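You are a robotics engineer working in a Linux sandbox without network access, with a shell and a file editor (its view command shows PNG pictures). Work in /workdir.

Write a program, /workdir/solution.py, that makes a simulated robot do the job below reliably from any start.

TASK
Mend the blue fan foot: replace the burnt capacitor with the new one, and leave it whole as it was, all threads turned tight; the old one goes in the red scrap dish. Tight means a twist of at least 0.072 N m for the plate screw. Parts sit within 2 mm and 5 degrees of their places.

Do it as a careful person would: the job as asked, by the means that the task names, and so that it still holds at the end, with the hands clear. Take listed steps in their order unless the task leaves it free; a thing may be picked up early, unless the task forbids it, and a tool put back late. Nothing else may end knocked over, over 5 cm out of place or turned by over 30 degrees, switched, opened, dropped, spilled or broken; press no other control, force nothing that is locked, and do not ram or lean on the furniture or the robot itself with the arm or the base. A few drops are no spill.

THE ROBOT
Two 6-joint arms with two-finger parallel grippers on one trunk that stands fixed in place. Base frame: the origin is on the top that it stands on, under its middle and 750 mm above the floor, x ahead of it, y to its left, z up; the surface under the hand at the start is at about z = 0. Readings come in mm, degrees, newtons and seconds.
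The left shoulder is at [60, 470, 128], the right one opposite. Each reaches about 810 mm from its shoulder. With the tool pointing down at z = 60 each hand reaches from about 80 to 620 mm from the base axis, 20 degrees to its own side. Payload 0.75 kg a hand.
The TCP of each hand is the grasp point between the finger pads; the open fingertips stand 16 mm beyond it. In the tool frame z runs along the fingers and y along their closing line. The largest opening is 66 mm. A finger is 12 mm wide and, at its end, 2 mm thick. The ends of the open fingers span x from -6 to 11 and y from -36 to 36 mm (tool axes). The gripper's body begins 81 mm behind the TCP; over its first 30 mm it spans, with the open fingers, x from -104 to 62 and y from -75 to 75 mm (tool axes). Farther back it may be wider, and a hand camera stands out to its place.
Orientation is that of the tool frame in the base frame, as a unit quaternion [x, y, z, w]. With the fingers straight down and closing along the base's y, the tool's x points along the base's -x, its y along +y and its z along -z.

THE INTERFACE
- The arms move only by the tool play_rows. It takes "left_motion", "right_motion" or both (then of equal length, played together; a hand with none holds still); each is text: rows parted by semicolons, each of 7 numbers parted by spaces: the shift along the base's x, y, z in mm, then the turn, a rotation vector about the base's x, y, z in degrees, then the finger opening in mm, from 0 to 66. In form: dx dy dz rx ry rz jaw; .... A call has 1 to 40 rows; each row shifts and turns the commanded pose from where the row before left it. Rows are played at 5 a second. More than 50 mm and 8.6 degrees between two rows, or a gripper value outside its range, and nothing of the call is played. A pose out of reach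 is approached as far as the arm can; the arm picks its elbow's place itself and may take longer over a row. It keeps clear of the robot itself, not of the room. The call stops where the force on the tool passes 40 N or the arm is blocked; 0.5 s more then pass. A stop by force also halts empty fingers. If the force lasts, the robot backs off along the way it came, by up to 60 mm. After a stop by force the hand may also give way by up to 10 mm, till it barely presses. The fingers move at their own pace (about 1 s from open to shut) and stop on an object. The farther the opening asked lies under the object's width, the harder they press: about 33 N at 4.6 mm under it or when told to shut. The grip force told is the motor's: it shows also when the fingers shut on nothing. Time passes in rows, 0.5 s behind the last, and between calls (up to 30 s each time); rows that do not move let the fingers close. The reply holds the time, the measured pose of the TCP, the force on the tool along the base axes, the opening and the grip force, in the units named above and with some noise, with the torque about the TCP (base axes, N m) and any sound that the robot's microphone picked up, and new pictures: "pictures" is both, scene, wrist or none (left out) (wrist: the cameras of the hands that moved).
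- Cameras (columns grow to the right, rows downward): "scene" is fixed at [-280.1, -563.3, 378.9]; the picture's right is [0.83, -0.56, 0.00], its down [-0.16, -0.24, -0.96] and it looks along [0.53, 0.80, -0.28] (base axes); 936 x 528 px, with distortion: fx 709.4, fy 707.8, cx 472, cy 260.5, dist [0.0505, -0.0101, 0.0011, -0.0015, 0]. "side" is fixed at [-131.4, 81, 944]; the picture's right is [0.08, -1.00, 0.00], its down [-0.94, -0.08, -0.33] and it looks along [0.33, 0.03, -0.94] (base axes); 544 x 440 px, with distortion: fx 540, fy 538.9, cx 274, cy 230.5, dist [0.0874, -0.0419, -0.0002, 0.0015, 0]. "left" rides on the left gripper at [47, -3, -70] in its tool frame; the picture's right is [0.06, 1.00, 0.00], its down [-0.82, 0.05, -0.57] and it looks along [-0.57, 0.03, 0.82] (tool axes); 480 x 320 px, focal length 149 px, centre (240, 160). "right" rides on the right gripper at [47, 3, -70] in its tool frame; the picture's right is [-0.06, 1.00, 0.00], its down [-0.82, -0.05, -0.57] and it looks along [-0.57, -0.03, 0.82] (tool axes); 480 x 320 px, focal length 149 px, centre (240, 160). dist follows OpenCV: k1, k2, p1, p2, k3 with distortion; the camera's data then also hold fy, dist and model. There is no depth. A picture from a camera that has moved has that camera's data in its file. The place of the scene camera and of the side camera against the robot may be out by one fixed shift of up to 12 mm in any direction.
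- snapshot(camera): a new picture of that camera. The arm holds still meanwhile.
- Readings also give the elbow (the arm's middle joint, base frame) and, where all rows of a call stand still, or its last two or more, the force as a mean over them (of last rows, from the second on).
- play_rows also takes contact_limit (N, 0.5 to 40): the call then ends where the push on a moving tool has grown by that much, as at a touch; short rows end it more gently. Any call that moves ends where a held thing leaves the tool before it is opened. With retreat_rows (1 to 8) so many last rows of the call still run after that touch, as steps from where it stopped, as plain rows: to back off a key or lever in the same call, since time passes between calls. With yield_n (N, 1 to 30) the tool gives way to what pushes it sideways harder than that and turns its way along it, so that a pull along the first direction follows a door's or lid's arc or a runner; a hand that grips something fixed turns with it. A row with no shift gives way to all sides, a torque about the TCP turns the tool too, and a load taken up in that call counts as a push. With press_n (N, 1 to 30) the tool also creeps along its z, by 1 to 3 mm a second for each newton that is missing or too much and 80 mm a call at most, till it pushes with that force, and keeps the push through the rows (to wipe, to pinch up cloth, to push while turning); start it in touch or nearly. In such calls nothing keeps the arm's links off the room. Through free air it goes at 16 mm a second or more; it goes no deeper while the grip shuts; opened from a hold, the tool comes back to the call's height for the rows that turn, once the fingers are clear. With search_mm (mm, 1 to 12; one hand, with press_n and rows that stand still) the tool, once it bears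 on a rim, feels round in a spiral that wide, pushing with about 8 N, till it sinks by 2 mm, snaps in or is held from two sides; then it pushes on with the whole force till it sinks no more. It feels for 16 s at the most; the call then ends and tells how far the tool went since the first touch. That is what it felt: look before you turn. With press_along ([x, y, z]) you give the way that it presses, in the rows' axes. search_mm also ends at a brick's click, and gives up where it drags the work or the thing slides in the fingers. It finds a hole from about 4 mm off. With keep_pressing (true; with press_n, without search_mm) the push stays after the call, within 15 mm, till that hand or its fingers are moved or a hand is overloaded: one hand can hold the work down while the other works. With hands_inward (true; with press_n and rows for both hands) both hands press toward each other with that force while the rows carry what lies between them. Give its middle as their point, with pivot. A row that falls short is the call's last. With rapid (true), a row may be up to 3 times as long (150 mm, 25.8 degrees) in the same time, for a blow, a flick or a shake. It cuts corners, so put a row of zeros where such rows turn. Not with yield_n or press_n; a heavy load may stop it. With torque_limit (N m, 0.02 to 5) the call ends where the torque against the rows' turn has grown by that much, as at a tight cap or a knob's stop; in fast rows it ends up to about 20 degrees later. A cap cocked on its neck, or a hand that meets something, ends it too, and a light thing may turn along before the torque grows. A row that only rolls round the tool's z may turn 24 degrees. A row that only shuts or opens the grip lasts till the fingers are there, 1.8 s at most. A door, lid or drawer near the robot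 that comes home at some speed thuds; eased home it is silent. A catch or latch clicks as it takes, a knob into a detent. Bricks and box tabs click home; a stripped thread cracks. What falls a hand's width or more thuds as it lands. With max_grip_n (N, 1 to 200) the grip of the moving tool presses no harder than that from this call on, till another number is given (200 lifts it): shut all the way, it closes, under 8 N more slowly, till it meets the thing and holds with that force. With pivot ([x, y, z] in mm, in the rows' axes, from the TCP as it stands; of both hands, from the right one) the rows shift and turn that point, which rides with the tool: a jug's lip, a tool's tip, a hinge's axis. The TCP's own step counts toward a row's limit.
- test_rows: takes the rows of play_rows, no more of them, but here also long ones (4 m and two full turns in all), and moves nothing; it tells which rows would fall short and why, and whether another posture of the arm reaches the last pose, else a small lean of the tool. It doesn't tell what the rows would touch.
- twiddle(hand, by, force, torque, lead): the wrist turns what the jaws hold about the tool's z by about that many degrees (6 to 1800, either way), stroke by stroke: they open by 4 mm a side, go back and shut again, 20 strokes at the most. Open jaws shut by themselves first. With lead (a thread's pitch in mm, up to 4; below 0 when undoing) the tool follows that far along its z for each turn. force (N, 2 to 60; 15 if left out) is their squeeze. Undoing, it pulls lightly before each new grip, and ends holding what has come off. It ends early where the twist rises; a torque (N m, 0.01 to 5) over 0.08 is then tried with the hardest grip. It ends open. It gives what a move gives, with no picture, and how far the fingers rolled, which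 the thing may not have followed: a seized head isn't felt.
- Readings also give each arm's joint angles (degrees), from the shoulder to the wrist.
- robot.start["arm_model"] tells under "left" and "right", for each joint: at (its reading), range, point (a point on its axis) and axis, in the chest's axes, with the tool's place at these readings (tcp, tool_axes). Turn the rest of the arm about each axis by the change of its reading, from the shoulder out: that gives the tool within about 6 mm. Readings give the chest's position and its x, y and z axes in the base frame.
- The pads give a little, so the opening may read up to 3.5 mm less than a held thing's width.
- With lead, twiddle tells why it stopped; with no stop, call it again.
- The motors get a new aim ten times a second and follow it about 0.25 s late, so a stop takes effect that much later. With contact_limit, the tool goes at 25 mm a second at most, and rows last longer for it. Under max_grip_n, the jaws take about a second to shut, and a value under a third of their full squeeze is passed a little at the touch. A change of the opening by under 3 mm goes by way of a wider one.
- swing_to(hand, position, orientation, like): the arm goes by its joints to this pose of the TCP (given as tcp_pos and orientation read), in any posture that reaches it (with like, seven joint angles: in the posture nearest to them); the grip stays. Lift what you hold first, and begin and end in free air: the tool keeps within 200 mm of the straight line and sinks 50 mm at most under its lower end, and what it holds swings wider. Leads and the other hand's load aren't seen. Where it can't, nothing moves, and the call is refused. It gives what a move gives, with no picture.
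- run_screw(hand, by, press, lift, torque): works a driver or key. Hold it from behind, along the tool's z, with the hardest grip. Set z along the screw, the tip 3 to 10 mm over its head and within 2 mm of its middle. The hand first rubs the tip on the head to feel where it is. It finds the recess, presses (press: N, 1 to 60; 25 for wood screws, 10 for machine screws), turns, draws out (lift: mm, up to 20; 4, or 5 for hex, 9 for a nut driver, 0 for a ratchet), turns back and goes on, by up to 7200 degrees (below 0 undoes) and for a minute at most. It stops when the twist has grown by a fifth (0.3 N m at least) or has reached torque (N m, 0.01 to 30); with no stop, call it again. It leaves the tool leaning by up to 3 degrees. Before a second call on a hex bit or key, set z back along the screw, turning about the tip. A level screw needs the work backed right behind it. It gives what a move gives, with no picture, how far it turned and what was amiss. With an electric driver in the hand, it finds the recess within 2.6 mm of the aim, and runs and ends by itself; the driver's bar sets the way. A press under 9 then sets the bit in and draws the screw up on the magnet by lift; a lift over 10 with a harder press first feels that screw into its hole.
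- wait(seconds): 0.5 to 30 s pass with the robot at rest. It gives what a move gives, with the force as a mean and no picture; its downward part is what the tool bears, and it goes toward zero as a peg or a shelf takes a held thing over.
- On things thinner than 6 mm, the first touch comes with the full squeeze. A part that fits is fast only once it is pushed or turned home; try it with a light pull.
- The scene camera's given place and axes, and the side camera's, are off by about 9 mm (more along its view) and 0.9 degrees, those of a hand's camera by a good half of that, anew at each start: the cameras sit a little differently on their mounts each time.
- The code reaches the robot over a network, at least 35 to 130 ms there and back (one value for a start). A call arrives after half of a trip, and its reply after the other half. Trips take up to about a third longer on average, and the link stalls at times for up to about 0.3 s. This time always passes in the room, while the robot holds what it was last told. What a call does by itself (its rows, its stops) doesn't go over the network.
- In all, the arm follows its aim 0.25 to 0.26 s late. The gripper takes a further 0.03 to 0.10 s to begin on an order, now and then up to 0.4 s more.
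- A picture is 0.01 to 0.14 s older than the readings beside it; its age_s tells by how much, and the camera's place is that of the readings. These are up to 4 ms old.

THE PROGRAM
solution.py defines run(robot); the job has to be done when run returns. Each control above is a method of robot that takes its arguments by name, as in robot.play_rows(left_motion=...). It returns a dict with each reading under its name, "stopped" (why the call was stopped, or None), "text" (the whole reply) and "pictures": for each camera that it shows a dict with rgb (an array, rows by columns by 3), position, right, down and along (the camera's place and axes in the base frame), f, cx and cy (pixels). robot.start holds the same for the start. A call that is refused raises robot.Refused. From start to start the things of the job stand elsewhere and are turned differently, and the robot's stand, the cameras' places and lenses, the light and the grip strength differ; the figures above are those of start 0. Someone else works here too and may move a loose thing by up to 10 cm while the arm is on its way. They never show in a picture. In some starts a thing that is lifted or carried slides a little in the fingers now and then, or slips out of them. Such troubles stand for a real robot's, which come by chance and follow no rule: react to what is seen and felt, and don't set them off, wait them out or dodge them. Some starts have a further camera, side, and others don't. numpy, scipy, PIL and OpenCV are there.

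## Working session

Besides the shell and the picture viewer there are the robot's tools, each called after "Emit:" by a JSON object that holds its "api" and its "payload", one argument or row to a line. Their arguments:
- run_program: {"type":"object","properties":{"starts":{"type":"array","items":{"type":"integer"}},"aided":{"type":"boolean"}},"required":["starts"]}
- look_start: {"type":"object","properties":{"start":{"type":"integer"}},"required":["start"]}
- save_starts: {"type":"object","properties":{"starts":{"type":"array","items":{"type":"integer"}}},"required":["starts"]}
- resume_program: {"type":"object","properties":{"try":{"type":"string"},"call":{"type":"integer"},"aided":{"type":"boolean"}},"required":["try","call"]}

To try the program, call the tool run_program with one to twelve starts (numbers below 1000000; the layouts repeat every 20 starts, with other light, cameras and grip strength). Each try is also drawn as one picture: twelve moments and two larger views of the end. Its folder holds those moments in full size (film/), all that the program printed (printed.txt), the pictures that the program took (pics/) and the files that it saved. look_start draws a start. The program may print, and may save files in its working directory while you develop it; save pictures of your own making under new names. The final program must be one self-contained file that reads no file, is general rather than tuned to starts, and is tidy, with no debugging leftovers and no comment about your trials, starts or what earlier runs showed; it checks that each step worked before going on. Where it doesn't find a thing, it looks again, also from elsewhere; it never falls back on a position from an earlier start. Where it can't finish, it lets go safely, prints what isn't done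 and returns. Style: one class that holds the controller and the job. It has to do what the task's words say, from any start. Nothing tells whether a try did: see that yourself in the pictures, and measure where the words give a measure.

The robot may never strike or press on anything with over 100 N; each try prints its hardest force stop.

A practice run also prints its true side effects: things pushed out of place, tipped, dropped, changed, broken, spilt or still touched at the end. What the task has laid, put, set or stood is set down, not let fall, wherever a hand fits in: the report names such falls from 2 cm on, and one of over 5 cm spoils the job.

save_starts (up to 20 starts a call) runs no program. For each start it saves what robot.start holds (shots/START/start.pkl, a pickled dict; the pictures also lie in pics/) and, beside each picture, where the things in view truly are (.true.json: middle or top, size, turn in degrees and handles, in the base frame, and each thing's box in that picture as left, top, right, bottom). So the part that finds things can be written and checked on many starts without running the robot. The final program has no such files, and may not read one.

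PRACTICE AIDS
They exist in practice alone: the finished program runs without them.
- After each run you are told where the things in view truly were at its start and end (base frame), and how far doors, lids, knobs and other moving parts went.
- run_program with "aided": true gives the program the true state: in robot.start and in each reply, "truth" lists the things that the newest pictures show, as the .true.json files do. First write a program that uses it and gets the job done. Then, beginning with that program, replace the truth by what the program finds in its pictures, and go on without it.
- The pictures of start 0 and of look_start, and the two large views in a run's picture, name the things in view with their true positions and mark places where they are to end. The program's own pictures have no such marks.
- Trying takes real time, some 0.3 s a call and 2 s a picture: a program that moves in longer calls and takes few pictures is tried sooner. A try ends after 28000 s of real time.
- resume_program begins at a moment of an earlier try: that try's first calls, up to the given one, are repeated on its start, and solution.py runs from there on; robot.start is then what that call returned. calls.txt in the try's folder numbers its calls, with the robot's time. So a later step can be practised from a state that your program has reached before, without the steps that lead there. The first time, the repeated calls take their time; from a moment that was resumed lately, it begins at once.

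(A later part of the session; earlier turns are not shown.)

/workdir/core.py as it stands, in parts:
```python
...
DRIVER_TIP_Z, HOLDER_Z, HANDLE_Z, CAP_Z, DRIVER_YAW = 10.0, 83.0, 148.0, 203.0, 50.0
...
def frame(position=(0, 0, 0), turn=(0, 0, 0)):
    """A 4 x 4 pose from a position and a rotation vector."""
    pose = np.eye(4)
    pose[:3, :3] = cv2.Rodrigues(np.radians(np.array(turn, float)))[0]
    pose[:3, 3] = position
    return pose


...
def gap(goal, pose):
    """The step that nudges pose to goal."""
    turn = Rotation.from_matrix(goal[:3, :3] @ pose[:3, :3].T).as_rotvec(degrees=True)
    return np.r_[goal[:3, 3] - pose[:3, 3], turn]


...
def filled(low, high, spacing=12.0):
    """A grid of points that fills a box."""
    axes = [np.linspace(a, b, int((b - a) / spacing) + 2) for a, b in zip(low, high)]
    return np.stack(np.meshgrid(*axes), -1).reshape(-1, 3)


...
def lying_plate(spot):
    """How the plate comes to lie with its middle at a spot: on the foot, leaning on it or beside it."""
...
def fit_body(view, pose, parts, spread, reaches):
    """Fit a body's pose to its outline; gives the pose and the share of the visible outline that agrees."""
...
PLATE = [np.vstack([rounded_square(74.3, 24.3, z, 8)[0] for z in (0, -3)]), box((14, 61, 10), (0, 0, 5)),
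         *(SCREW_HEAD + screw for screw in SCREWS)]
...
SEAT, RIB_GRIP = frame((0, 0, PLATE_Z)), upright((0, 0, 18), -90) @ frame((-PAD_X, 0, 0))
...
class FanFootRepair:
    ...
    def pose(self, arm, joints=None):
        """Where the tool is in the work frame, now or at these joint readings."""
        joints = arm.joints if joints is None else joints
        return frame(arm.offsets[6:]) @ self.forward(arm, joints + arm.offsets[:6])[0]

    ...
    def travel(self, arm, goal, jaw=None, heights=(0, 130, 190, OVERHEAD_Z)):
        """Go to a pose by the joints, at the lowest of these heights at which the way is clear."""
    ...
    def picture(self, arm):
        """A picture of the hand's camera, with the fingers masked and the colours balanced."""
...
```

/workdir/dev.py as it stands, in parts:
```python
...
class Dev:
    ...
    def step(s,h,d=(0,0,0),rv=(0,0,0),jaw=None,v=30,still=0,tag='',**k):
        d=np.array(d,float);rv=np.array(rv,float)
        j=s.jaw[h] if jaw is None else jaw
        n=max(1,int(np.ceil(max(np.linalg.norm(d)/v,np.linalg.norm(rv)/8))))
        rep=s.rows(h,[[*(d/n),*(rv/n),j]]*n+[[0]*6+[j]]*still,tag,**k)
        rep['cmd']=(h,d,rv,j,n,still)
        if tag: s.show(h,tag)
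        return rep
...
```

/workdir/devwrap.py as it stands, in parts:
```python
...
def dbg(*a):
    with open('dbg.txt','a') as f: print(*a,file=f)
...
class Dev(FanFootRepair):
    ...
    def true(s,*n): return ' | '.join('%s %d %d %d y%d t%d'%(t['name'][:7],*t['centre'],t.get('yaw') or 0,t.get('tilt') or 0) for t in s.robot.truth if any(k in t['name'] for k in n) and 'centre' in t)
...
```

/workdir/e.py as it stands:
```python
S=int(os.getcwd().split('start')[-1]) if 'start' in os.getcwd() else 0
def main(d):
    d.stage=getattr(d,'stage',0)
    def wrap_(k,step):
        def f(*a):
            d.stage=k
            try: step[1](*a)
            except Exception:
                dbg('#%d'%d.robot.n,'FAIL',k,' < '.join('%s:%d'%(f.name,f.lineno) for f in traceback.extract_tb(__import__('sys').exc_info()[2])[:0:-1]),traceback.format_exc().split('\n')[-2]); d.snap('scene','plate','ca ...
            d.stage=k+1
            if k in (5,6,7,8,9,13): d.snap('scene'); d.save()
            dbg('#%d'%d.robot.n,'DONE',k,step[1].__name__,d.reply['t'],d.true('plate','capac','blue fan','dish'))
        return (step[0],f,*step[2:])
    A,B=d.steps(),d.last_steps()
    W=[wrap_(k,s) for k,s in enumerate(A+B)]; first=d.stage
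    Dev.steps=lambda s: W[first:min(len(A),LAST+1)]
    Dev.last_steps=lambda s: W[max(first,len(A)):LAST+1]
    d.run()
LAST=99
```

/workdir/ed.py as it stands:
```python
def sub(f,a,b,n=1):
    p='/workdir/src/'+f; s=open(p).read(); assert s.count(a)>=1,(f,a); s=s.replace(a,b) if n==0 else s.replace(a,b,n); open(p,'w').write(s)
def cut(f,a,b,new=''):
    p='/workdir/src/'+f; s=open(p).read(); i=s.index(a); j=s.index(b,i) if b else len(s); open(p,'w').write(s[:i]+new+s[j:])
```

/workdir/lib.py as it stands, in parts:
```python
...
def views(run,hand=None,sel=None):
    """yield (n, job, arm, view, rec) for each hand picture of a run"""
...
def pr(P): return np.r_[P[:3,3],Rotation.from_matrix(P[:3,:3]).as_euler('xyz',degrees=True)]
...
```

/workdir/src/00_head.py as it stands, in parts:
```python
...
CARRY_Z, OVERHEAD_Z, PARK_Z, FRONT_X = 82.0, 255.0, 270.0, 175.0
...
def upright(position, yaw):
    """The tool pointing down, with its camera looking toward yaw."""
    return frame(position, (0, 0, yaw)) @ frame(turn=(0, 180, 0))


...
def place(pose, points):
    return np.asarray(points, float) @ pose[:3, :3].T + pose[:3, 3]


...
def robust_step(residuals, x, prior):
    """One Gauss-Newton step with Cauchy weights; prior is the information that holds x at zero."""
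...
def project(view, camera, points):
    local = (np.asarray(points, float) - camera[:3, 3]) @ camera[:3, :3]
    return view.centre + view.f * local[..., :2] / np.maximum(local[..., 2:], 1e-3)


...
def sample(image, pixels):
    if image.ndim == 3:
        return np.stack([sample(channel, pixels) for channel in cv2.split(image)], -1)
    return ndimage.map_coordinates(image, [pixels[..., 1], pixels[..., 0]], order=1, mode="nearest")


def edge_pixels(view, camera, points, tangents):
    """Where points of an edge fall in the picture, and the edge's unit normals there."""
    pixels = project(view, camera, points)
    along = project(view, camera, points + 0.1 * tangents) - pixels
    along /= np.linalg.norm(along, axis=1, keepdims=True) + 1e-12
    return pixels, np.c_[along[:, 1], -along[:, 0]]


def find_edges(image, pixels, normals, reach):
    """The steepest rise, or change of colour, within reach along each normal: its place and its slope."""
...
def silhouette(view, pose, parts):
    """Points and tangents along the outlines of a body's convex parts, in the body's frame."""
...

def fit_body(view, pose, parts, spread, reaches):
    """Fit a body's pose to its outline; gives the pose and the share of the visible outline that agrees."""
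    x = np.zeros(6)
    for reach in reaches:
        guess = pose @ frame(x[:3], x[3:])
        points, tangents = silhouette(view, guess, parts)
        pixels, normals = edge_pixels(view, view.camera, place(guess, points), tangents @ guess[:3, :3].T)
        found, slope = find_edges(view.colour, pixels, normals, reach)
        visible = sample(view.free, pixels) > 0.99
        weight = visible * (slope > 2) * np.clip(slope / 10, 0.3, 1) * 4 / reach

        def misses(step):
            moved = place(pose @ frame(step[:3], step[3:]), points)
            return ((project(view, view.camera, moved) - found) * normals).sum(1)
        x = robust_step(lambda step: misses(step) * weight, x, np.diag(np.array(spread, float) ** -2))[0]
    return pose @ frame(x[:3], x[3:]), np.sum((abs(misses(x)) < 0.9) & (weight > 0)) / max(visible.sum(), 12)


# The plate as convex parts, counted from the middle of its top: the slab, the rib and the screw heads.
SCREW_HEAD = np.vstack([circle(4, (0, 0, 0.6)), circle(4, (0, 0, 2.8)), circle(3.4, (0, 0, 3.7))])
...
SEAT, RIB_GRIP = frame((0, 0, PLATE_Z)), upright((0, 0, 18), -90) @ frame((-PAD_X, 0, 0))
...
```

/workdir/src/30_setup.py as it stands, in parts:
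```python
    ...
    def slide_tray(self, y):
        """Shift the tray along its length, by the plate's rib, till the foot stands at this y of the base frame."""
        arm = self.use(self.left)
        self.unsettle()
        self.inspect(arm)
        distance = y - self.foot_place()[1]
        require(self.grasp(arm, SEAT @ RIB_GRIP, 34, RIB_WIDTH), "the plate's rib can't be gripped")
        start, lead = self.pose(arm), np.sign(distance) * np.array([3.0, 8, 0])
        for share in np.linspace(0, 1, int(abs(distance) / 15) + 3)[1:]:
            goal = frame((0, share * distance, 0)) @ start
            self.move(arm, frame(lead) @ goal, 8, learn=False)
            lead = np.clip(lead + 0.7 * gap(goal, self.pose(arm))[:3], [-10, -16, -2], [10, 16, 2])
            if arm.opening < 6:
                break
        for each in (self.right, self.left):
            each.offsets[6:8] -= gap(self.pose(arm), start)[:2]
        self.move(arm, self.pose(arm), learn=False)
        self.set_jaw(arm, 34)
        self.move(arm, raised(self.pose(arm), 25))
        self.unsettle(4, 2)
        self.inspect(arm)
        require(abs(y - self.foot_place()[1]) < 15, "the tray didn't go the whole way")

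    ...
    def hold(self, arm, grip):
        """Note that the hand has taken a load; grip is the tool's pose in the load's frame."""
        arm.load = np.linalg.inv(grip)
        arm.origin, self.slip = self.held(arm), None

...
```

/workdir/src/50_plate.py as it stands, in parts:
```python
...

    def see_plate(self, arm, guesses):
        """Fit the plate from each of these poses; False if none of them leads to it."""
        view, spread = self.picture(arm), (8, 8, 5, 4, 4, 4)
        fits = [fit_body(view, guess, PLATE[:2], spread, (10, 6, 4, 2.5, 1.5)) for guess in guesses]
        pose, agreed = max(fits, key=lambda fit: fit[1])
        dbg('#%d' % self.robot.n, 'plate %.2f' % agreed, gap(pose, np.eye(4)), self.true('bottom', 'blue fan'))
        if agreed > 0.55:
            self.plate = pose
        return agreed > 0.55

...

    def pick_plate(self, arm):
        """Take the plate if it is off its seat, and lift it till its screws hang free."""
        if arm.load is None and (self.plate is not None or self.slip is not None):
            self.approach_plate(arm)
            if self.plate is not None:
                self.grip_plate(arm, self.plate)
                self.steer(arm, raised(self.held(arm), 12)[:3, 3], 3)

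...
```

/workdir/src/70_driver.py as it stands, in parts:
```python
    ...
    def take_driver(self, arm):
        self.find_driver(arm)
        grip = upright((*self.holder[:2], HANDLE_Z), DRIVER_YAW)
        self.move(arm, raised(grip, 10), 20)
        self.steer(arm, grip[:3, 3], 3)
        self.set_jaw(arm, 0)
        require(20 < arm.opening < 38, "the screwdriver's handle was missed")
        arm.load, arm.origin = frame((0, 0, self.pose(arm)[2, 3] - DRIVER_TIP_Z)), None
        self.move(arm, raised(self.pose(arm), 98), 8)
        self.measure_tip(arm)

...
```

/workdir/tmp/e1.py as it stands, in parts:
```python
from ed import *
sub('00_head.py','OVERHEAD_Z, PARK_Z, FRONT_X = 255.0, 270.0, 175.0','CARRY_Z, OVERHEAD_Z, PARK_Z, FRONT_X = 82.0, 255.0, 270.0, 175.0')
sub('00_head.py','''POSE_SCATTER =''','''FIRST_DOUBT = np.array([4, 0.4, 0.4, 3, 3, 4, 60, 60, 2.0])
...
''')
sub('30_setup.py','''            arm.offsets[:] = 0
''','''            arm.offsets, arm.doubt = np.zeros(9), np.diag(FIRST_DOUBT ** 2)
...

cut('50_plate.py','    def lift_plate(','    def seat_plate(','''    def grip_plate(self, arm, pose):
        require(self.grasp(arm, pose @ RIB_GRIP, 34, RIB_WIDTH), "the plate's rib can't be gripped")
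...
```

```bash
cd /workdir && cat > tmp/e2.py <<'E'
from ed import *
sub('70_driver.py','''        arm.load, arm.origin = frame((0, 0, self.pose(arm)[2, 3] - DRIVER_TIP_Z)), None
''','''        self.hold(arm, frame((0, 0, DRIVER_TIP_Z - self.pose(arm)[2, 3])))
        arm.origin = None
''')
sub('30_setup.py','''        for each in (self.right, self.left):
            each.offsets[6:8] -= gap(self.pose(arm), start)[:2]
''','''        moved = gap(self.pose(arm), start)[:2]
        for each in (self.left, self.right):
            each.offsets[6:8] -= moved
''')
E
PYTHONPATH=. python3 tmp/e2.py; ./mk.sh e.py; cat > tmp/x.py <<'E'
from lib import *
import core,time
core.dbg=lambda *a: None
for run in ('035_start255','035_start243','035_start246','035_start250','035_start257','034_start222'):
  for n,j,a,v,r in views(run,'left'):
    P=j.pose(a)[:3,3]
    if P[2]>190 and n>150:
        T=[t for t in r['truth'] if 'bottom' in t['name']]
        c=j.plate[:3,3] if j.plate is not None else SEAT[:3,3]
        ends=np.array([c+[12,-14,0],c+[17,-50,0]])
        G=[lying_plate(s) for s in filled((*ends.min(0)[:2] - 30, 0), (*ends.max(0)[:2] + 30, 0), 20)[::2]]
        t=time.time()
        F=sorted([fit_body(v,g,PLATE[:2],(8,8,5,4,4,4),(10,6,4,2.5,1.5)) for g in G],key=lambda f:-f[1])
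        wrong=[f for f in F if np.linalg.norm(f[0][:2,3]-c[:2])>8]
        print(run,n,c,len(G),'%.1fs'%(time.time()-t),'%.2f'%F[0][1],pr(F[0][0]),len(G)-len(wrong),'wrong %.2f'%wrong[0][1],pr(wrong[0][0]))
E
./py tmp/x.py
```

```text
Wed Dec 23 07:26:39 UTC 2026
035_start255 166 [ 0.00  0.00 51.00] 30 1.3s 0.94 [-2.38 -0.94 52.53  0.96  0.63 -0.37] 6 wrong 0.83 [ 0.79  9.62 62.55  0.79  1.08 -0.75]
035_start255 254 [-97.00 232.00  16.00] 30 2.3s 0.94 [-95.35 231.13  16.14  -0.20  -0.41  -0.20] 2 wrong 0.93 [-83.75 233.74  42.06  -1.49  -6.75   0.47]
035_start255 280 [-97.00 232.00  16.00] 30 1.4s 0.85 [-96.14 232.35  15.46  -0.24  -0.09   0.00] 6 wrong 0.58 [-84.52 233.23  13.72  -3.43  -0.28   0.66]
035_start255 282 [-97.00 232.00  16.00] 30 3.1s 0.91 [-84.20 233.95  41.24  -1.10  -6.34   0.55] 3 wrong 0.91 [-84.20 233.95  41.24  -1.10  -6.34   0.55]
035_start243 184 [ 0.00  0.00 51.00] 30 2.6s 0.90 [-1.39 -0.70 52.64  0.52 -0.34 -0.58] 7 wrong 0.80 [ 1.80 10.73 63.67  0.39 -0.28 -0.74]
035_start243 270 [ 97.00 232.00  16.00] 30 3.5s 0.89 [ 96.68 231.50  26.05   1.80  -7.83  -0.04] 2 wrong 0.71 [ 96.74 223.05  25.57   2.33  -8.13  -0.20]
035_start246 183 [ 0.00  0.00 51.00] 30 1.3s 0.89 [ 0.08 -1.83 52.06  0.44 -0.01  1.25] 7 wrong 0.81 [ 3.07  9.46 63.17  0.45 -0.24  1.18]
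035_start246 268 [-97.00 232.00  16.00] 30 2.0s 0.81 [-91.54 231.75  20.23  -0.11   2.61  -0.36] 3 wrong 0.50 [-82.61 231.12  19.87   4.49  -6.66   0.54]
035_start250 184 [ 0.00  0.00 51.00] 30 2.4s 0.91 [ 0.07  1.68 54.58  0.53  0.08 -1.04] 6 wrong 0.65 [ 1.35 -7.89 58.22  9.72  1.07 -2.53]
035_start250 269 [-97.00 232.00  16.00] 30 2.7s 0.87 [-92.96 229.85  10.69   0.08   9.36  -0.32] 3 wrong 0.53 [-88.50 214.05  36.78  -5.06   4.37   0.71]
035_start250 523 [ 0.00  0.00 51.00] 30 1.0s 0.33 [49.24  6.40 50.84 -1.44  3.22  0.11] 1 wrong 0.33 [49.24  6.40 50.84 -1.44  3.22  0.11]
035_start257 198 [ 0.00  0.00 51.00] 30 2.2s 0.91 [-4.72 -3.27 52.59  0.47 -0.35  0.91] 9 wrong 0.64 [ 26.13 -80.98  50.48  42.82   2.99   5.44]
035_start257 284 [-97.00 232.00  16.00] 30 2.4s 0.84 [-90.85 232.69  22.56  -0.37   1.47   0.17] 3 wrong 0.47 [-87.09 166.93  42.01  -1.69  -6.08  -2.43]
035_start257 616 [ 0.00  0.00 51.00] 30 1.0s 0.81 [70.53  5.85 54.92 -0.73  0.56  0.29] 1 wrong 0.81 [70.53  5.85 54.92 -0.73  0.56  0.29]
034_start222 174 [ 0.00  0.00 51.00] 30 2.1s 0.87 [ 2.30  3.22 62.96  3.45  1.28  1.52] 9 wrong 0.71 [  9.07 -75.06  56.70  43.91   2.94   1.40]
034_start222 254 [ 97.00 232.00  16.00] 30 3.4s 0.86 [ 96.40 231.28  15.24   0.74  -0.72  -0.04] 3 wrong 0.68 [ 84.27 232.46  31.98   1.25 -12.76   0.48]
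```

```bash
cd /workdir && cat > tmp/e2.py <<'E'
from ed import *
cut('00_head.py','def fit_body(','# The plate as convex','''def outline_edges(view, pose, parts, reach):
    """Points of a body's outline, each with the edge found near it in the picture and a weight."""
    points, tangents = silhouette(view, pose, parts)
    pixels, normals = edge_pixels(view, view.camera, place(pose, points), tangents @ pose[:3, :3].T)
    found, slope = find_edges(view.colour, pixels, normals, reach)
    weight, visible = (slope > 2) * np.clip(slope / 10, 0.3, 1) * 4 / reach, sample(view.free, pixels) > 0.99
    return points[visible], found[visible], normals[visible], weight[visible]


def fit_body(views, pose, parts, spread, reaches):
    """Fit a body's pose to its outlines; gives the pose and the share of the visible outline that agrees."""
    def misses(step):
        moved = pose @ frame(step[:3], step[3:])
        return np.concatenate([((project(view, view.camera, place(moved, points)) - found) * normals).sum(1)
                               for view, (points, found, normals, _) in zip(views, edges)])
    x = np.zeros(6)
    for reach in reaches:
        edges = [outline_edges(view, pose @ frame(x[:3], x[3:]), parts, reach) for view in views]
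        weight = np.concatenate([edge[3] for edge in edges])
        x = robust_step(lambda step: misses(step) * weight, x, np.diag(np.array(spread, float) ** -2))[0]
    return pose @ frame(x[:3], x[3:]), np.sum((abs(misses(x)) < 0.9) & (weight > 0)) / max(len(weight), 12)


''')
sub('30_setup.py','fit_body(view,','fit_body([view],',0)
sub('60_capacitor.py','fit_body(view,','fit_body([view],',0)
cut('50_plate.py','    def see_plate(','    def pick_plate(','''    def survey(self, arm, ends, height):
        """Pictures from above a stretch, taken from either side of it in turn."""
        views = []
        for index, spot in enumerate(np.linspace(*ends, int(np.linalg.norm(ends[1] - ends[0]) / 100) + 2)):
            above = upright((spot[0] + 30 * (-1) ** index, spot[1] + 15 * arm.side, height), -90 * arm.side)
            self.travel(arm, above, 66, (height, OVERHEAD_Z))
            views.append(self.picture(arm))
        return views

    def find_plate(self, arm, ends):
        """Search for the plate along a stretch, wider and from higher up if need be."""
        for height, margin in ((190, 30), (240, 110)):
            views = self.survey(arm, ends, height)
            spots = filled((*ends.min(0)[:2] - margin, 0), (*ends.max(0)[:2] + margin, 0), 20)[::2]
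            fits = [fit_body(views, lying_plate(spot), PLATE[:2], (8, 8, 5, 4, 4, 4), (10, 6, 4, 2.5, 1.5))
                    for spot in spots]
            pose, agreed = max(fits, key=lambda fit: fit[1])
            dbg('#%d' % self.robot.n, 'find plate %.2f' % agreed, gap(pose, np.eye(4)), self.true('bottom', 'blue fan'))
            if agreed > 0.5:
                return pose
        raise RuntimeError("the plate isn't found")

    def approach_plate(self, arm):
        """Bring the hand over the loose plate and see just where it lies; it may have fallen into its seat."""
        if self.slip is not None:
            self.plate = self.find_plate(arm, self.slip)
        for _ in range(3):
            self.travel(arm, self.plate @ frame((0, 20, 70)) @ RIB_GRIP, 66)
            pose, agreed = fit_body([self.picture(arm)], self.plate, PLATE[:2], (5, 5, 3, 2, 2, 3), (10, 6, 4, 2.5, 1.5))
            dbg('#%d' % self.robot.n, 'plate %.2f' % agreed, gap(pose, np.eye(4)), self.true('bottom', 'blue fan'))
            self.plate = pose if agreed > 0.55 else self.find_plate(arm, np.tile(pose[:3, 3], (2, 1)))
            if agreed > 0.55:
                break
        if np.abs(self.plate[:2, 3]).max() < 3:
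            self.plate = self.slip = None

''')
E
PYTHONPATH=. python3 tmp/e2.py; ./mk.sh e.py; python3 chk.py core.py | grep -v dbg; sed -n '/def pick_plate/,/def seat_plate/p' src/50_plate.py | head -3
```

```text
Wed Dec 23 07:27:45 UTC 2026
no attr {'true'} | once []
long [495, 735, 946, 1145, 1267]
    def pick_plate(self, arm):
        """Take the plate if it is off its seat, and lift it till its screws hang free."""
        if arm.load is None and (self.plate is not None or self.slip is not None):
```

Emit:
{"api": "run_program", "payload": {
  "starts": [265,273,280,284,285,288,293,302,304,305,308,313],
  "aided": true
}}

```text
start 265: the program ran to its end; ended at 1430 s after 637 calls; force stops 0; side effects: none; picture: runs/037_start265/film.png
truly, at the start (base frame, mm): bottom plate middle [185.0, 30.0, 55.0], turned -90.0 degrees; new capacitor middle [320.0, -15.0, 13.0], turned -86.0 degrees; plate screw middle [130.0, 85.0, 47.0], turned -90.0 degrees; plate screw middle [240.0, 85.0, 47.0], turned -90.0 degrees; plate screw middle [130.0, -25.0, 47.0], turned -90.0 degrees; plate screw middle [240.0, -25.0, 47.0], turned -90.0 degrees; red scrap dish top [255.0, 215.0, 12.0], turned -90.0 degrees; cross screwdriver middle [257.0, -175.0, 112.0], turned 176.0 degrees; fan foot leaflet middle [459.0, 144.0, 133.0], turned -86.0 degrees; red scrap dish middle [255.0, 215.0, 17.0], turned -90.0 degrees; blue fan foot middle [185.0, 30.0, 30.0], turned -90.0 degrees; repair tray middle [185.0, 30.0, 42.0], turned -90.0 degrees
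truly, at the end (base frame, mm): bottom plate middle [184.0, 27.0, 54.0], turned -91.0 degrees; new capacitor middle [184.0, 28.0, 32.0], turned -91.0 degrees; plate screw middle [130.0, 84.0, 47.0], turned -49.0 degrees; plate screw middle [240.0, 82.0, 47.0], turned -49.0 degrees; plate screw middle [128.0, -26.0, 47.0], turned 49.0 degrees; plate screw middle [238.0, -28.0, 47.0], turned -72.0 degrees; burnt capacitor middle [252.0, 211.0, 25.0], turned -91.0 degrees; red scrap dish top [256.0, 213.0, 12.0], turned -91.0 degrees; cross screwdriver middle [252.0, -177.0, 112.0], turned -166.0 degrees; red scrap dish middle [256.0, 213.0, 17.0], turned -91.0 degrees; blue work shorts middle [390.0, -455.0, 29.0], its own corners (two of the hem, then the upper outer ends) [[356.0, -501.0, 2.0], [452.0, -490.0, 1.0], [458.0, -496.0, 35.0], [391.0, -542.0, 1.0]], the middle of its top edge [479.0, -444.0, 55.0], 24% lying open; fan foot leaflet middle [459.0, 144.0, 133.0], turned -86.0 degrees; blue fan foot middle [184.0, 28.0, 30.0], turned -91.0 degrees; repair tray middle [184.0, 27.0, 42.0], turned -91.0 degrees
Trouble with tightening the screws: a pose is out of the right arm's reach.
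Trouble with tightening the screws: a pose is out of the right arm's reach.
The fan foot is mended.

start 273: the program ran to its end; ended at 1401 s after 599 calls; force stops 0; side effects: none; picture: runs/037_start273/film.png
truly, at the start (base frame, mm): bottom plate middle [185.0, 80.0, 55.0], turned -90.0 degrees; new capacitor middle [145.0, 205.0, 21.0], turned -57.0 degrees; plate screw middle [130.0, 135.0, 47.0], turned -90.0 degrees; plate screw middle [240.0, 135.0, 47.0], turned -90.0 degrees; plate screw middle [130.0, 25.0, 47.0], turned -90.0 degrees; plate screw middle [240.0, 25.0, 47.0], turned -90.0 degrees; red scrap dish top [255.0, 265.0, 12.0], turned -90.0 degrees; blue work shorts middle [390.0, -405.0, 29.0], its own corners (two of the hem, then the upper outer ends) [[356.0, -451.0, 2.0], [452.0, -440.0, 1.0], [458.0, -446.0, 35.0], [391.0, -492.0, 1.0]], the middle of its top edge [479.0, -394.0, 55.0], 24% lying open; fan foot leaflet middle [463.0, 240.0, 133.0], turned -99.0 degrees; red scrap dish middle [255.0, 265.0, 17.0], turned -90.0 degrees; cross screwdriver middle [257.0, -125.0, 112.0], turned 176.0 degrees; blue fan foot middle [185.0, 80.0, 30.0], turned -90.0 degrees
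truly, at the end (base frame, mm): bottom plate middle [182.0, 77.0, 54.0], turned -89.0 degrees; new capacitor middle [181.0, 78.0, 32.0], turned -89.0 degrees; plate screw middle [125.0, 132.0, 47.0], turned -11.0 degrees; plate screw middle [235.0, 134.0, 47.0], turned 23.0 degrees; plate screw middle [128.0, 22.0, 47.0], turned -12.0 degrees; plate screw middle [238.0, 24.0, 47.0], turned -40.0 degrees; burnt capacitor middle [248.0, 264.0, 25.0], turned -89.0 degrees; red scrap dish top [248.0, 267.0, 12.0], turned -89.0 degrees; cross screwdriver middle [258.0, -123.0, 112.0], turned -176.0 degrees; red scrap dish middle [248.0, 267.0, 17.0], turned -89.0 degrees; blue work shorts middle [390.0, -405.0, 29.0], its own corners (two of the hem, then the upper outer ends) [[356.0, -451.0, 2.0], [452.0, -440.0, 1.0], [458.0, -446.0, 35.0], [391.0, -492.0, 1.0]], the middle of its top edge [479.0, -394.0, 55.0], 24% lying open; fan foot leaflet middle [463.0, 240.0, 133.0], turned -99.0 degrees; blue fan foot middle [181.0, 78.0, 30.0], turned -89.0 degrees; repair tray middle [182.0, 77.0, 42.0], turned -89.0 degrees
The fan foot is mended.

start 280: the program ran to its end; ended at 1415 s after 620 calls; force stops 0; side effects: none; picture: runs/037_start280/film.png
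truly, at the start (base frame, mm): bottom plate middle [185.0, 30.0, 55.0], turned -90.0 degrees; new capacitor middle [141.0, -163.0, 21.0], turned 171.0 degrees; plate screw middle [130.0, 85.0, 47.0], turned -90.0 degrees; plate screw middle [240.0, 85.0, 47.0], turned -90.0 degrees; plate screw middle [130.0, -25.0, 47.0], turned -90.0 degrees; plate screw middle [240.0, -25.0, 47.0], turned -90.0 degrees; red scrap dish top [255.0, 215.0, 12.0], turned -90.0 degrees; cross screwdriver middle [255.0, -175.0, 112.0], turned 173.0 degrees; fan foot leaflet middle [462.0, 77.0, 133.0], turned -86.0 degrees; blue fan foot middle [185.0, 30.0, 30.0], turned -90.0 degrees; repair tray middle [185.0, 30.0, 42.0], turned -90.0 degrees; red scrap dish middle [255.0, 215.0, 17.0], turned -90.0 degrees
truly, at the end (base frame, mm): bottom plate middle [186.0, 31.0, 54.0], turned -90.0 degrees; new capacitor middle [186.0, 32.0, 32.0], turned 90.0 degrees; plate screw middle [131.0, 86.0, 47.0], turned -3.0 degrees; plate screw middle [241.0, 87.0, 47.0], turned -29.0 degrees; plate screw middle [131.0, -24.0, 47.0], turned -58.0 degrees; plate screw middle [241.0, -23.0, 47.0], turned 122.0 degrees; burnt capacitor middle [259.0, 216.0, 25.0], turned -89.0 degrees; red scrap dish top [255.0, 219.0, 12.0], turned -90.0 degrees; cross screwdriver middle [258.0, -172.0, 112.0], turned -168.0 degrees; red scrap dish middle [255.0, 219.0, 17.0], turned -90.0 degrees; blue work shorts middle [390.0, -455.0, 29.0], its own corners (two of the hem, then the upper outer ends) [[356.0, -501.0, 2.0], [452.0, -490.0, 1.0], [458.0, -496.0, 35.0], [391.0, -542.0, 1.0]], the middle of its top edge [479.0, -444.0, 55.0], 24% lying open; blue fan foot middle [186.0, 32.0, 30.0], turned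 -90.0 degrees; repair tray middle [186.0, 31.0, 42.0], turned -90.0 degrees; fan foot leaflet middle [462.0, 77.0, 133.0], turned -86.0 degrees
The fan foot is mended.

start 284: the program ran to its end; ended at 1404 s after 601 calls; force stops 0; side effects: none; picture: runs/037_start284/film.png
truly, at the start (base frame, mm): bottom plate middle [185.0, 30.0, 55.0], turned -90.0 degrees; new capacitor middle [141.0, -118.0, 21.0], turned -107.0 degrees; plate screw middle [130.0, 85.0, 47.0], turned -90.0 degrees; plate screw middle [240.0, 85.0, 47.0], turned -90.0 degrees; plate screw middle [130.0, -25.0, 47.0], turned -90.0 degrees; plate screw middle [240.0, -25.0, 47.0], turned -90.0 degrees; red scrap dish top [255.0, 215.0, 12.0], turned -90.0 degrees; cross screwdriver middle [257.0, -175.0, 112.0], turned 176.0 degrees; blue fan foot middle [185.0, 30.0, 30.0], turned -90.0 degrees; fan foot leaflet middle [440.0, 93.0, 133.0], turned -94.0 degrees; repair tray middle [185.0, 30.0, 42.0], turned -90.0 degrees; red scrap dish middle [255.0, 215.0, 17.0], turned -90.0 degrees
truly, at the end (base frame, mm): bottom plate middle [184.0, 27.0, 54.0], turned -91.0 degrees; new capacitor middle [185.0, 28.0, 32.0], turned -91.0 degrees; plate screw middle [131.0, 84.0, 47.0], turned 20.0 degrees; plate screw middle [241.0, 82.0, 47.0], turned -8.0 degrees; plate screw middle [129.0, -26.0, 47.0], turned -16.0 degrees; plate screw middle [239.0, -28.0, 47.0], turned -55.0 degrees; burnt capacitor middle [260.0, 211.0, 25.0], turned -92.0 degrees; red scrap dish top [259.0, 213.0, 12.0], turned -91.0 degrees; cross screwdriver middle [251.0, -179.0, 112.0], turned -147.0 degrees; red scrap dish middle [259.0, 213.0, 17.0], turned -91.0 degrees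; blue work shorts middle [390.0, -455.0, 29.0], its own corners (two of the hem, then the upper outer ends) [[356.0, -501.0, 2.0], [452.0, -490.0, 1.0], [458.0, -496.0, 35.0], [391.0, -542.0, 1.0]], the middle of its top edge [479.0, -444.0, 55.0], 24% lying open; fan foot leaflet middle [440.0, 93.0, 133.0], turned -94.0 degrees; blue fan foot middle [185.0, 28.0, 30.0], turned -91.0 degrees; repair tray middle [185.0, 27.0, 42.0], turned -91.0 degrees
The fan foot is mended.

start 285: the program ran to its end; ended at 1325 s after 579 calls; force stops 0; side effects: none; picture: runs/037_start285/film.png
truly, at the start (base frame, mm): bottom plate middle [185.0, 30.0, 55.0], turned -90.0 degrees; new capacitor middle [320.0, -15.0, 13.0], turned -86.0 degrees; plate screw middle [130.0, 85.0, 47.0], turned -90.0 degrees; plate screw middle [240.0, 85.0, 47.0], turned -90.0 degrees; plate screw middle [130.0, -25.0, 47.0], turned -90.0 degrees; plate screw middle [240.0, -25.0, 47.0], turned -90.0 degrees; red scrap dish top [255.0, 215.0, 12.0], turned -90.0 degrees; cross screwdriver middle [257.0, -175.0, 112.0], turned 176.0 degrees; blue fan foot middle [185.0, 30.0, 30.0], turned -90.0 degrees; repair tray middle [185.0, 30.0, 42.0], turned -90.0 degrees; fan foot leaflet middle [459.0, 144.0, 133.0], turned -86.0 degrees; red scrap dish middle [255.0, 215.0, 17.0], turned -90.0 degrees
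truly, at the end (base frame, mm): bottom plate middle [184.0, 26.0, 55.0], turned -90.0 degrees; new capacitor middle [184.0, 27.0, 32.0], turned -90.0 degrees; plate screw middle [129.0, 82.0, 47.0], turned 3.0 degrees; plate screw middle [239.0, 82.0, 47.0], turned 72.0 degrees; plate screw middle [128.0, -28.0, 47.0], turned -5.0 degrees; plate screw middle [238.0, -28.0, 47.0], turned -38.0 degrees; burnt capacitor middle [251.0, 208.0, 25.0], turned -91.0 degrees; red scrap dish top [255.0, 211.0, 12.0], turned -90.0 degrees; cross screwdriver middle [255.0, -178.0, 112.0], turned -168.0 degrees; red scrap dish middle [255.0, 211.0, 17.0], turned -90.0 degrees; blue work shorts middle [390.0, -455.0, 29.0], its own corners (two of the hem, then the upper outer ends) [[356.0, -501.0, 2.0], [452.0, -490.0, 1.0], [458.0, -496.0, 35.0], [391.0, -542.0, 1.0]], the middle of its top edge [479.0, -444.0, 55.0], 24% lying open; fan foot leaflet middle [459.0, 144.0, 133.0], turned -86.0 degrees; blue fan foot middle [184.0, 27.0, 30.0], turned -90.0 degrees; repair tray middle [184.0, 26.0, 42.0], turned -90.0 degrees
Trouble with tightening the screws: a pose is out of the right arm's reach.
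Trouble with tightening the screws: a pose is out of the right arm's reach.
Trouble with tightening the screws: a pose is out of the right arm's reach.
Trouble with tightening the screws: a pose is out of the right arm's reach.
Trouble with tightening the screws: a pose is out of the right arm's reach.
Not done: tightening the screws

start 288: the program ran to its end; ended at 1424 s after 597 calls; force stops 0; side effects: none; picture: runs/037_start288/film.png
truly, at the start (base frame, mm): bottom plate middle [185.0, 80.0, 55.0], turned -90.0 degrees; new capacitor middle [183.0, -119.0, 21.0], turned 70.0 degrees; plate screw middle [130.0, 135.0, 47.0], turned -90.0 degrees; plate screw middle [240.0, 135.0, 47.0], turned -90.0 degrees; plate screw middle [130.0, 25.0, 47.0], turned -90.0 degrees; plate screw middle [240.0, 25.0, 47.0], turned -90.0 degrees; red scrap dish top [217.0, 218.0, 12.0], turned 5.0 degrees; blue work shorts middle [390.0, -405.0, 29.0], its own corners (two of the hem, then the upper outer ends) [[356.0, -451.0, 2.0], [452.0, -440.0, 1.0], [458.0, -446.0, 35.0], [391.0, -492.0, 1.0]], the middle of its top edge [479.0, -394.0, 55.0], 24% lying open; cross screwdriver middle [257.0, -125.0, 112.0], turned 176.0 degrees; red scrap dish middle [217.0, 218.0, 17.0], turned 5.0 degrees; fan foot leaflet middle [473.0, 156.0, 133.0], turned -78.0 degrees
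truly, at the end (base frame, mm): bottom plate middle [187.0, 76.0, 54.0], turned -91.0 degrees; new capacitor middle [186.0, 77.0, 32.0], turned 90.0 degrees; plate screw middle [132.0, 133.0, 47.0], turned 2.0 degrees; plate screw middle [242.0, 131.0, 47.0], turned -3.0 degrees; plate screw middle [130.0, 23.0, 47.0], turned -6.0 degrees; plate screw middle [240.0, 21.0, 47.0], turned -36.0 degrees; burnt capacitor middle [217.0, 212.0, 25.0], turned -92.0 degrees; red scrap dish top [220.0, 216.0, 12.0], turned 5.0 degrees; cross screwdriver middle [253.0, -128.0, 112.0], turned -172.0 degrees; red scrap dish middle [220.0, 216.0, 17.0], turned 5.0 degrees; blue work shorts middle [390.0, -405.0, 29.0], its own corners (two of the hem, then the upper outer ends) [[356.0, -451.0, 2.0], [452.0, -440.0, 1.0], [458.0, -446.0, 35.0], [391.0, -492.0, 1.0]], the middle of its top edge [479.0, -394.0, 55.0], 24% lying open; blue fan foot middle [186.0, 77.0, 30.0], turned -91.0 degrees; fan foot leaflet middle [473.0, 156.0, 133.0], turned -78.0 degrees; repair tray middle [186.0, 76.0, 42.0], turned -91.0 degrees
The fan foot is mended.

start 293: the program ran to its end; ended at 633 s after 420 calls; force stops 0; side effects: none; picture: runs/037_start293/film.png
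truly, at the start (base frame, mm): bottom plate middle [185.0, 80.0, 55.0], turned -90.0 degrees; new capacitor middle [145.0, 205.0, 21.0], turned -57.0 degrees; plate screw middle [130.0, 135.0, 47.0], turned -90.0 degrees; plate screw middle [240.0, 135.0, 47.0], turned -90.0 degrees; plate screw middle [130.0, 25.0, 47.0], turned -90.0 degrees; plate screw middle [240.0, 25.0, 47.0], turned -90.0 degrees; red scrap dish top [255.0, 265.0, 12.0], turned -90.0 degrees; blue work shorts middle [390.0, -405.0, 29.0], its own corners (two of the hem, then the upper outer ends) [[356.0, -451.0, 2.0], [452.0, -440.0, 1.0], [458.0, -446.0, 35.0], [391.0, -492.0, 1.0]], the middle of its top edge [479.0, -394.0, 55.0], 24% lying open; fan foot leaflet middle [463.0, 240.0, 133.0], turned -99.0 degrees; red scrap dish middle [255.0, 265.0, 17.0], turned -90.0 degrees; cross screwdriver middle [257.0, -125.0, 112.0], turned 176.0 degrees
truly, at the end (base frame, mm): bottom plate middle [184.0, 80.0, 55.0], turned -90.0 degrees; new capacitor middle [144.0, 205.0, 21.0], turned -56.0 degrees; plate screw middle [129.0, 135.0, 47.0], turned -90.0 degrees; plate screw middle [239.0, 135.0, 47.0], turned -90.0 degrees; plate screw middle [122.0, 43.0, 54.0], turned -42.0 degrees; plate screw middle [239.0, 25.0, 47.0], turned -90.0 degrees; red scrap dish top [254.0, 267.0, 12.0], turned -90.0 degrees; cross screwdriver middle [256.0, -124.0, 112.0], turned -167.0 degrees; red scrap dish middle [254.0, 267.0, 17.0], turned -90.0 degrees; blue work shorts middle [390.0, -405.0, 29.0], its own corners (two of the hem, then the upper outer ends) [[356.0, -451.0, 2.0], [452.0, -440.0, 1.0], [458.0, -446.0, 35.0], [391.0, -492.0, 1.0]], the middle of its top edge [479.0, -394.0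, 55.0], 24% lying open; fan foot leaflet middle [463.0, 240.0, 133.0], turned -99.0 degrees; blue fan foot middle [184.0, 80.0, 30.0], turned -90.0 degrees; repair tray middle [184.0, 79.0, 42.0], turned -90.0 degrees
Trouble with undoing the screws: a screw's head can't be gripped.
Trouble with undoing the screws: a screw's head can't be gripped.
Trouble with undoing the screws: a screw's head can't be gripped.
Trouble with undoing the screws: a screw's head can't be gripped.
Trouble with undoing the screws: a screw's head can't be gripped.
Not done: undoing the screws, taking the plate off, putting the burnt capacitor in the dish, fitting the new capacitor, putting the plate back, running the screws in, tightening the screws

start 302: the program ran to its end; ended at 1969 s after 1144 calls; force stops 0; side effects: none; picture: runs/037_start302/film.png
truly, at the start (base frame, mm): bottom plate middle [185.0, 30.0, 55.0], turned -90.0 degrees; new capacitor middle [229.0, -117.0, 21.0], turned 30.0 degrees; plate screw middle [130.0, 85.0, 47.0], turned -90.0 degrees; plate screw middle [240.0, 85.0, 47.0], turned -90.0 degrees; plate screw middle [130.0, -25.0, 47.0], turned -90.0 degrees; plate screw middle [240.0, -25.0, 47.0], turned -90.0 degrees; red scrap dish top [126.0, 179.0, 12.0], turned -60.0 degrees; blue work shorts middle [390.0, -455.0, 29.0], its own corners (two of the hem, then the upper outer ends) [[356.0, -501.0, 2.0], [452.0, -490.0, 1.0], [458.0, -496.0, 35.0], [391.0, -542.0, 1.0]], the middle of its top edge [479.0, -444.0, 55.0], 24% lying open; fan foot leaflet middle [466.0, 172.0, 133.0], turned -96.0 degrees; cross screwdriver middle [257.0, -175.0, 112.0], turned 176.0 degrees; red scrap dish middle [126.0, 179.0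, 17.0], turned -60.0 degrees; blue fan foot middle [185.0, 30.0, 30.0], turned -90.0 degrees; repair tray middle [185.0, 30.0, 42.0], turned -90.0 degrees
truly, at the end (base frame, mm): bottom plate middle [290.0, 197.0, 20.0], turned -90.0 degrees; new capacitor middle [239.0, -180.0, 21.0], turned 32.0 degrees; burnt capacitor middle [126.0, 118.0, 25.0], turned -89.0 degrees; red scrap dish top [126.0, 119.0, 12.0], turned -59.0 degrees; cross screwdriver middle [260.0, -238.0, 112.0], turned 161.0 degrees; red scrap dish middle [126.0, 119.0, 17.0], turned -59.0 degrees; blue work shorts middle [390.0, -455.0, 29.0], its own corners (two of the hem, then the upper outer ends) [[356.0, -501.0, 2.0], [452.0, -490.0, 1.0], [458.0, -496.0, 35.0], [391.0, -542.0, 1.0]], the middle of its top edge [479.0, -444.0, 55.0], 24% lying open; fan foot leaflet middle [466.0, 172.0, 133.0], turned -96.0 degrees; repair tray middle [186.0, -34.0, 42.0], turned -89.0 degrees; blue fan foot middle [187.0, -35.0, 30.0], turned -89.0 degrees
Trouble with fitting the new capacitor: the new capacitor doesn't snap into its socket.
Trouble with fitting the new capacitor: the new capacitor doesn't snap into its socket.
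Trouble with fitting the new capacitor: the new capacitor doesn't snap into its socket.
Trouble with fitting the new capacitor: the new capacitor doesn't snap into its socket.
Trouble with fitting the new capacitor: the new capacitor doesn't snap into its socket.
Trouble with sliding the tray back: the job has left things loose.
Trouble with sliding the tray back: the job has left things loose.
Trouble with sliding the tray back: the job has left things loose.
Trouble with sliding the tray back: the job has left things loose.
Trouble with sliding the tray back: the job has left things loose.
Not done: fitting the new capacitor, putting the plate back, running the screws in, tightening the screws, sliding the tray back

start 304: the program ran to its end; ended at 1361 s after 591 calls; force stops 0; side effects: none; picture: runs/037_start304/film.png
truly, at the start (base frame, mm): bottom plate middle [185.0, 30.0, 55.0], turned -90.0 degrees; new capacitor middle [141.0, -118.0, 21.0], turned -107.0 degrees; plate screw middle [130.0, 85.0, 47.0], turned -90.0 degrees; plate screw middle [240.0, 85.0, 47.0], turned -90.0 degrees; plate screw middle [130.0, -25.0, 47.0], turned -90.0 degrees; plate screw middle [240.0, -25.0, 47.0], turned -90.0 degrees; red scrap dish top [255.0, 215.0, 12.0], turned -90.0 degrees; cross screwdriver middle [257.0, -175.0, 112.0], turned 176.0 degrees; fan foot leaflet middle [440.0, 93.0, 133.0], turned -94.0 degrees; blue fan foot middle [185.0, 30.0, 30.0], turned -90.0 degrees; repair tray middle [185.0, 30.0, 42.0], turned -90.0 degrees; red scrap dish middle [255.0, 215.0, 17.0], turned -90.0 degrees
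truly, at the end (base frame, mm): bottom plate middle [185.0, 29.0, 54.0], turned -90.0 degrees; new capacitor middle [185.0, 29.0, 32.0], turned -90.0 degrees; plate screw middle [130.0, 84.0, 47.0], turned -67.0 degrees; plate screw middle [240.0, 85.0, 47.0], turned -46.0 degrees; plate screw middle [130.0, -26.0, 47.0], turned -29.0 degrees; plate screw middle [240.0, -25.0, 47.0], turned -21.0 degrees; burnt capacitor middle [261.0, 216.0, 25.0], turned -90.0 degrees; red scrap dish top [255.0, 217.0, 12.0], turned -90.0 degrees; cross screwdriver middle [257.0, -175.0, 112.0], turned -164.0 degrees; red scrap dish middle [255.0, 217.0, 17.0], turned -90.0 degrees; blue work shorts middle [390.0, -455.0, 29.0], its own corners (two of the hem, then the upper outer ends) [[356.0, -501.0, 2.0], [452.0, -490.0, 1.0], [458.0, -496.0, 35.0], [391.0, -542.0, 1.0]], the middle of its top edge [479.0, -444.0, 55.0], 24% lying open; fan foot leaflet middle [440.0, 93.0, 133.0], turned -94.0 degrees; blue fan foot middle [185.0, 29.0, 30.0], turned -90.0 degrees; repair tray middle [186.0, 29.0, 42.0], turned -90.0 degrees
The fan foot is mended.

start 305: the program ran to its end; ended at 1373 s after 609 calls; force stops 0; side effects: none; picture: runs/037_start305/film.png
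truly, at the start (base frame, mm): bottom plate middle [185.0, 30.0, 55.0], turned -90.0 degrees; new capacitor middle [320.0, -15.0, 13.0], turned -86.0 degrees; plate screw middle [130.0, 85.0, 47.0], turned -90.0 degrees; plate screw middle [240.0, 85.0, 47.0], turned -90.0 degrees; plate screw middle [130.0, -25.0, 47.0], turned -90.0 degrees; plate screw middle [240.0, -25.0, 47.0], turned -90.0 degrees; red scrap dish top [255.0, 215.0, 12.0], turned -90.0 degrees; blue work shorts middle [390.0, -455.0, 29.0], its own corners (two of the hem, then the upper outer ends) [[356.0, -501.0, 2.0], [452.0, -490.0, 1.0], [458.0, -496.0, 35.0], [391.0, -542.0, 1.0]], the middle of its top edge [479.0, -444.0, 55.0], 24% lying open; red scrap dish middle [255.0, 215.0, 17.0], turned -90.0 degrees; fan foot leaflet middle [459.0, 144.0, 133.0], turned -86.0 degrees; cross screwdriver middle [257.0, -175.0, 112.0], turned 176.0 degrees; blue fan foot middle [185.0, 30.0, 30.0], turned -90.0 degrees; repair tray middle [185.0, 30.0, 42.0], turned -90.0 degrees
truly, at the end (base frame, mm): bottom plate middle [183.0, 27.0, 54.0], turned -90.0 degrees; new capacitor middle [183.0, 28.0, 32.0], turned -90.0 degrees; plate screw middle [128.0, 83.0, 47.0], turned 28.0 degrees; plate screw middle [238.0, 84.0, 47.0], turned 85.0 degrees; plate screw middle [129.0, -27.0, 47.0], turned -45.0 degrees; plate screw middle [239.0, -26.0, 47.0], turned 25.0 degrees; burnt capacitor middle [251.0, 212.0, 25.0], turned -90.0 degrees; red scrap dish top [253.0, 215.0, 12.0], turned -90.0 degrees; cross screwdriver middle [256.0, -175.0, 112.0], turned -170.0 degrees; red scrap dish middle [253.0, 215.0, 17.0], turned -90.0 degrees; blue work shorts middle [390.0, -455.0, 29.0], its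 own corners (two of the hem, then the upper outer ends) [[356.0, -501.0, 2.0], [452.0, -490.0, 1.0], [458.0, -496.0, 35.0], [391.0, -542.0, 1.0]], the middle of its top edge [479.0, -444.0, 55.0], 24% lying open; fan foot leaflet middle [459.0, 144.0, 133.0], turned -86.0 degrees; blue fan foot middle [183.0, 28.0, 30.0], turned -90.0 degrees; repair tray middle [184.0, 27.0, 42.0], turned -90.0 degrees
Trouble with putting the plate back: the load slipped out of the left hand.
The fan foot is mended.

start 308: the program ran to its end; ended at 2078 s after 1224 calls; force stops 0; side effects: none; picture: runs/037_start308/film.png
truly, at the start (base frame, mm): bottom plate middle [185.0, 80.0, 55.0], turned -90.0 degrees; new capacitor middle [183.0, -119.0, 21.0], turned 70.0 degrees; plate screw middle [130.0, 135.0, 47.0], turned -90.0 degrees; plate screw middle [240.0, 135.0, 47.0], turned -90.0 degrees; plate screw middle [130.0, 25.0, 47.0], turned -90.0 degrees; plate screw middle [240.0, 25.0, 47.0], turned -90.0 degrees; red scrap dish top [217.0, 218.0, 12.0], turned 5.0 degrees; blue work shorts middle [390.0, -405.0, 29.0], its own corners (two of the hem, then the upper outer ends) [[356.0, -451.0, 2.0], [452.0, -440.0, 1.0], [458.0, -446.0, 35.0], [391.0, -492.0, 1.0]], the middle of its top edge [479.0, -394.0, 55.0], 24% lying open; red scrap dish middle [217.0, 218.0, 17.0], turned 5.0 degrees; fan foot leaflet middle [473.0, 156.0, 133.0], turned -78.0 degrees; cross screwdriver middle [257.0, -125.0, 112.0], turned 176.0 degrees; blue fan foot middle [185.0, 80.0, 30.0], turned -90.0 degrees
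truly, at the end (base frame, mm): bottom plate middle [91.0, 201.0, 20.0], turned -90.0 degrees; new capacitor middle [197.0, -232.0, 21.0], turned 73.0 degrees; plate screw middle [36.0, 255.0, 12.0], turned 21.0 degrees; plate screw middle [146.0, 255.0, 12.0], turned 38.0 degrees; plate screw middle [36.0, 146.0, 12.0], turned 13.0 degrees; plate screw middle [145.0, 145.0, 15.0], turned -40.0 degrees; burnt capacitor middle [219.0, 108.0, 25.0], turned -89.0 degrees; red scrap dish top [216.0, 113.0, 12.0], turned 7.0 degrees; cross screwdriver middle [260.0, -234.0, 112.0], turned 165.0 degrees; blue work shorts middle [390.0, -405.0, 29.0], its own corners (two of the hem, then the upper outer ends) [[356.0, -451.0, 2.0], [452.0, -440.0, 1.0], [458.0, -446.0, 35.0], [391.0, -492.0, 1.0]], the middle of its top edge [479.0, -394.0, 55.0], 24% lying open; red scrap dish middle [216.0, 113.0, 17.0], turned 7.0 degrees; fan foot leaflet middle [473.0, 156.0, 133.0], turned -78.0 degrees; repair tray middle [186.0, -30.0, 42.0], turned -89.0 degrees; blue fan foot middle [187.0, -31.0, 30.0], turned -89.0 degrees
Trouble with fitting the new capacitor: the new capacitor doesn't snap into its socket.
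Trouble with fitting the new capacitor: the new capacitor doesn't snap into its socket.
Trouble with fitting the new capacitor: the new capacitor doesn't snap into its socket.
Trouble with fitting the new capacitor: the new capacitor doesn't snap into its socket.
Trouble with fitting the new capacitor: the new capacitor doesn't snap into its socket.
Trouble with sliding the tray back: the job has left things loose.
Trouble with sliding the tray back: the job has left things loose.
Trouble with sliding the tray back: the job has left things loose.
Trouble with sliding the tray back: the job has left things loose.
Trouble with sliding the tray back: the job has left things loose.
Not done: fitting the new capacitor, putting the plate back, running the screws in, tightening the screws, sliding the tray back

start 313: the program ran to its end; ended at 1434 s after 598 calls; force stops 0; side effects: none; picture: runs/037_start313/film.png
truly, at the start (base frame, mm): bottom plate middle [185.0, 80.0, 55.0], turned -90.0 degrees; new capacitor middle [145.0, 205.0, 21.0], turned -57.0 degrees; plate screw middle [130.0, 135.0, 47.0], turned -90.0 degrees; plate screw middle [240.0, 135.0, 47.0], turned -90.0 degrees; plate screw middle [130.0, 25.0, 47.0], turned -90.0 degrees; plate screw middle [240.0, 25.0, 47.0], turned -90.0 degrees; red scrap dish top [255.0, 265.0, 12.0], turned -90.0 degrees; blue work shorts middle [390.0, -405.0, 29.0], its own corners (two of the hem, then the upper outer ends) [[356.0, -451.0, 2.0], [452.0, -440.0, 1.0], [458.0, -446.0, 35.0], [391.0, -492.0, 1.0]], the middle of its top edge [479.0, -394.0, 55.0], 24% lying open; fan foot leaflet middle [463.0, 240.0, 133.0], turned -99.0 degrees; red scrap dish middle [255.0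, 265.0, 17.0], turned -90.0 degrees; cross screwdriver middle [257.0, -125.0, 112.0], turned 176.0 degrees; blue fan foot middle [185.0, 80.0, 30.0], turned -90.0 degrees; repair tray middle [185.0, 80.0, 42.0], turned -90.0 degrees
truly, at the end (base frame, mm): bottom plate middle [181.0, 78.0, 54.0], turned -90.0 degrees; new capacitor middle [181.0, 79.0, 32.0], turned -90.0 degrees; plate screw middle [127.0, 134.0, 47.0], turned 24.0 degrees; plate screw middle [237.0, 133.0, 47.0], turned 52.0 degrees; plate screw middle [126.0, 24.0, 47.0], turned -124.0 degrees; plate screw middle [236.0, 23.0, 47.0], turned -13.0 degrees; burnt capacitor middle [253.0, 258.0, 25.0], turned -91.0 degrees; red scrap dish top [253.0, 264.0, 12.0], turned -91.0 degrees; cross screwdriver middle [252.0, -125.0, 112.0], turned 178.0 degrees; red scrap dish middle [253.0, 264.0, 17.0], turned -91.0 degrees; blue work shorts middle [390.0, -405.0, 29.0], its own corners (two of the hem, then the upper outer ends) [[356.0, -451.0, 2.0], [452.0, -440.0, 1.0], [458.0, -446.0, 35.0], [391.0, -492.0, 1.0]], the middle of its top edge [479.0, -394.0, 55.0], 24% lying open; fan foot leaflet middle [463.0, 240.0, 133.0], turned -99.0 degrees; blue fan foot middle [181.0, 79.0, 30.0], turned -90.0 degrees; repair tray middle [182.0, 78.0, 42.0], turned -90.0 degrees
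The fan foot is mended.
```

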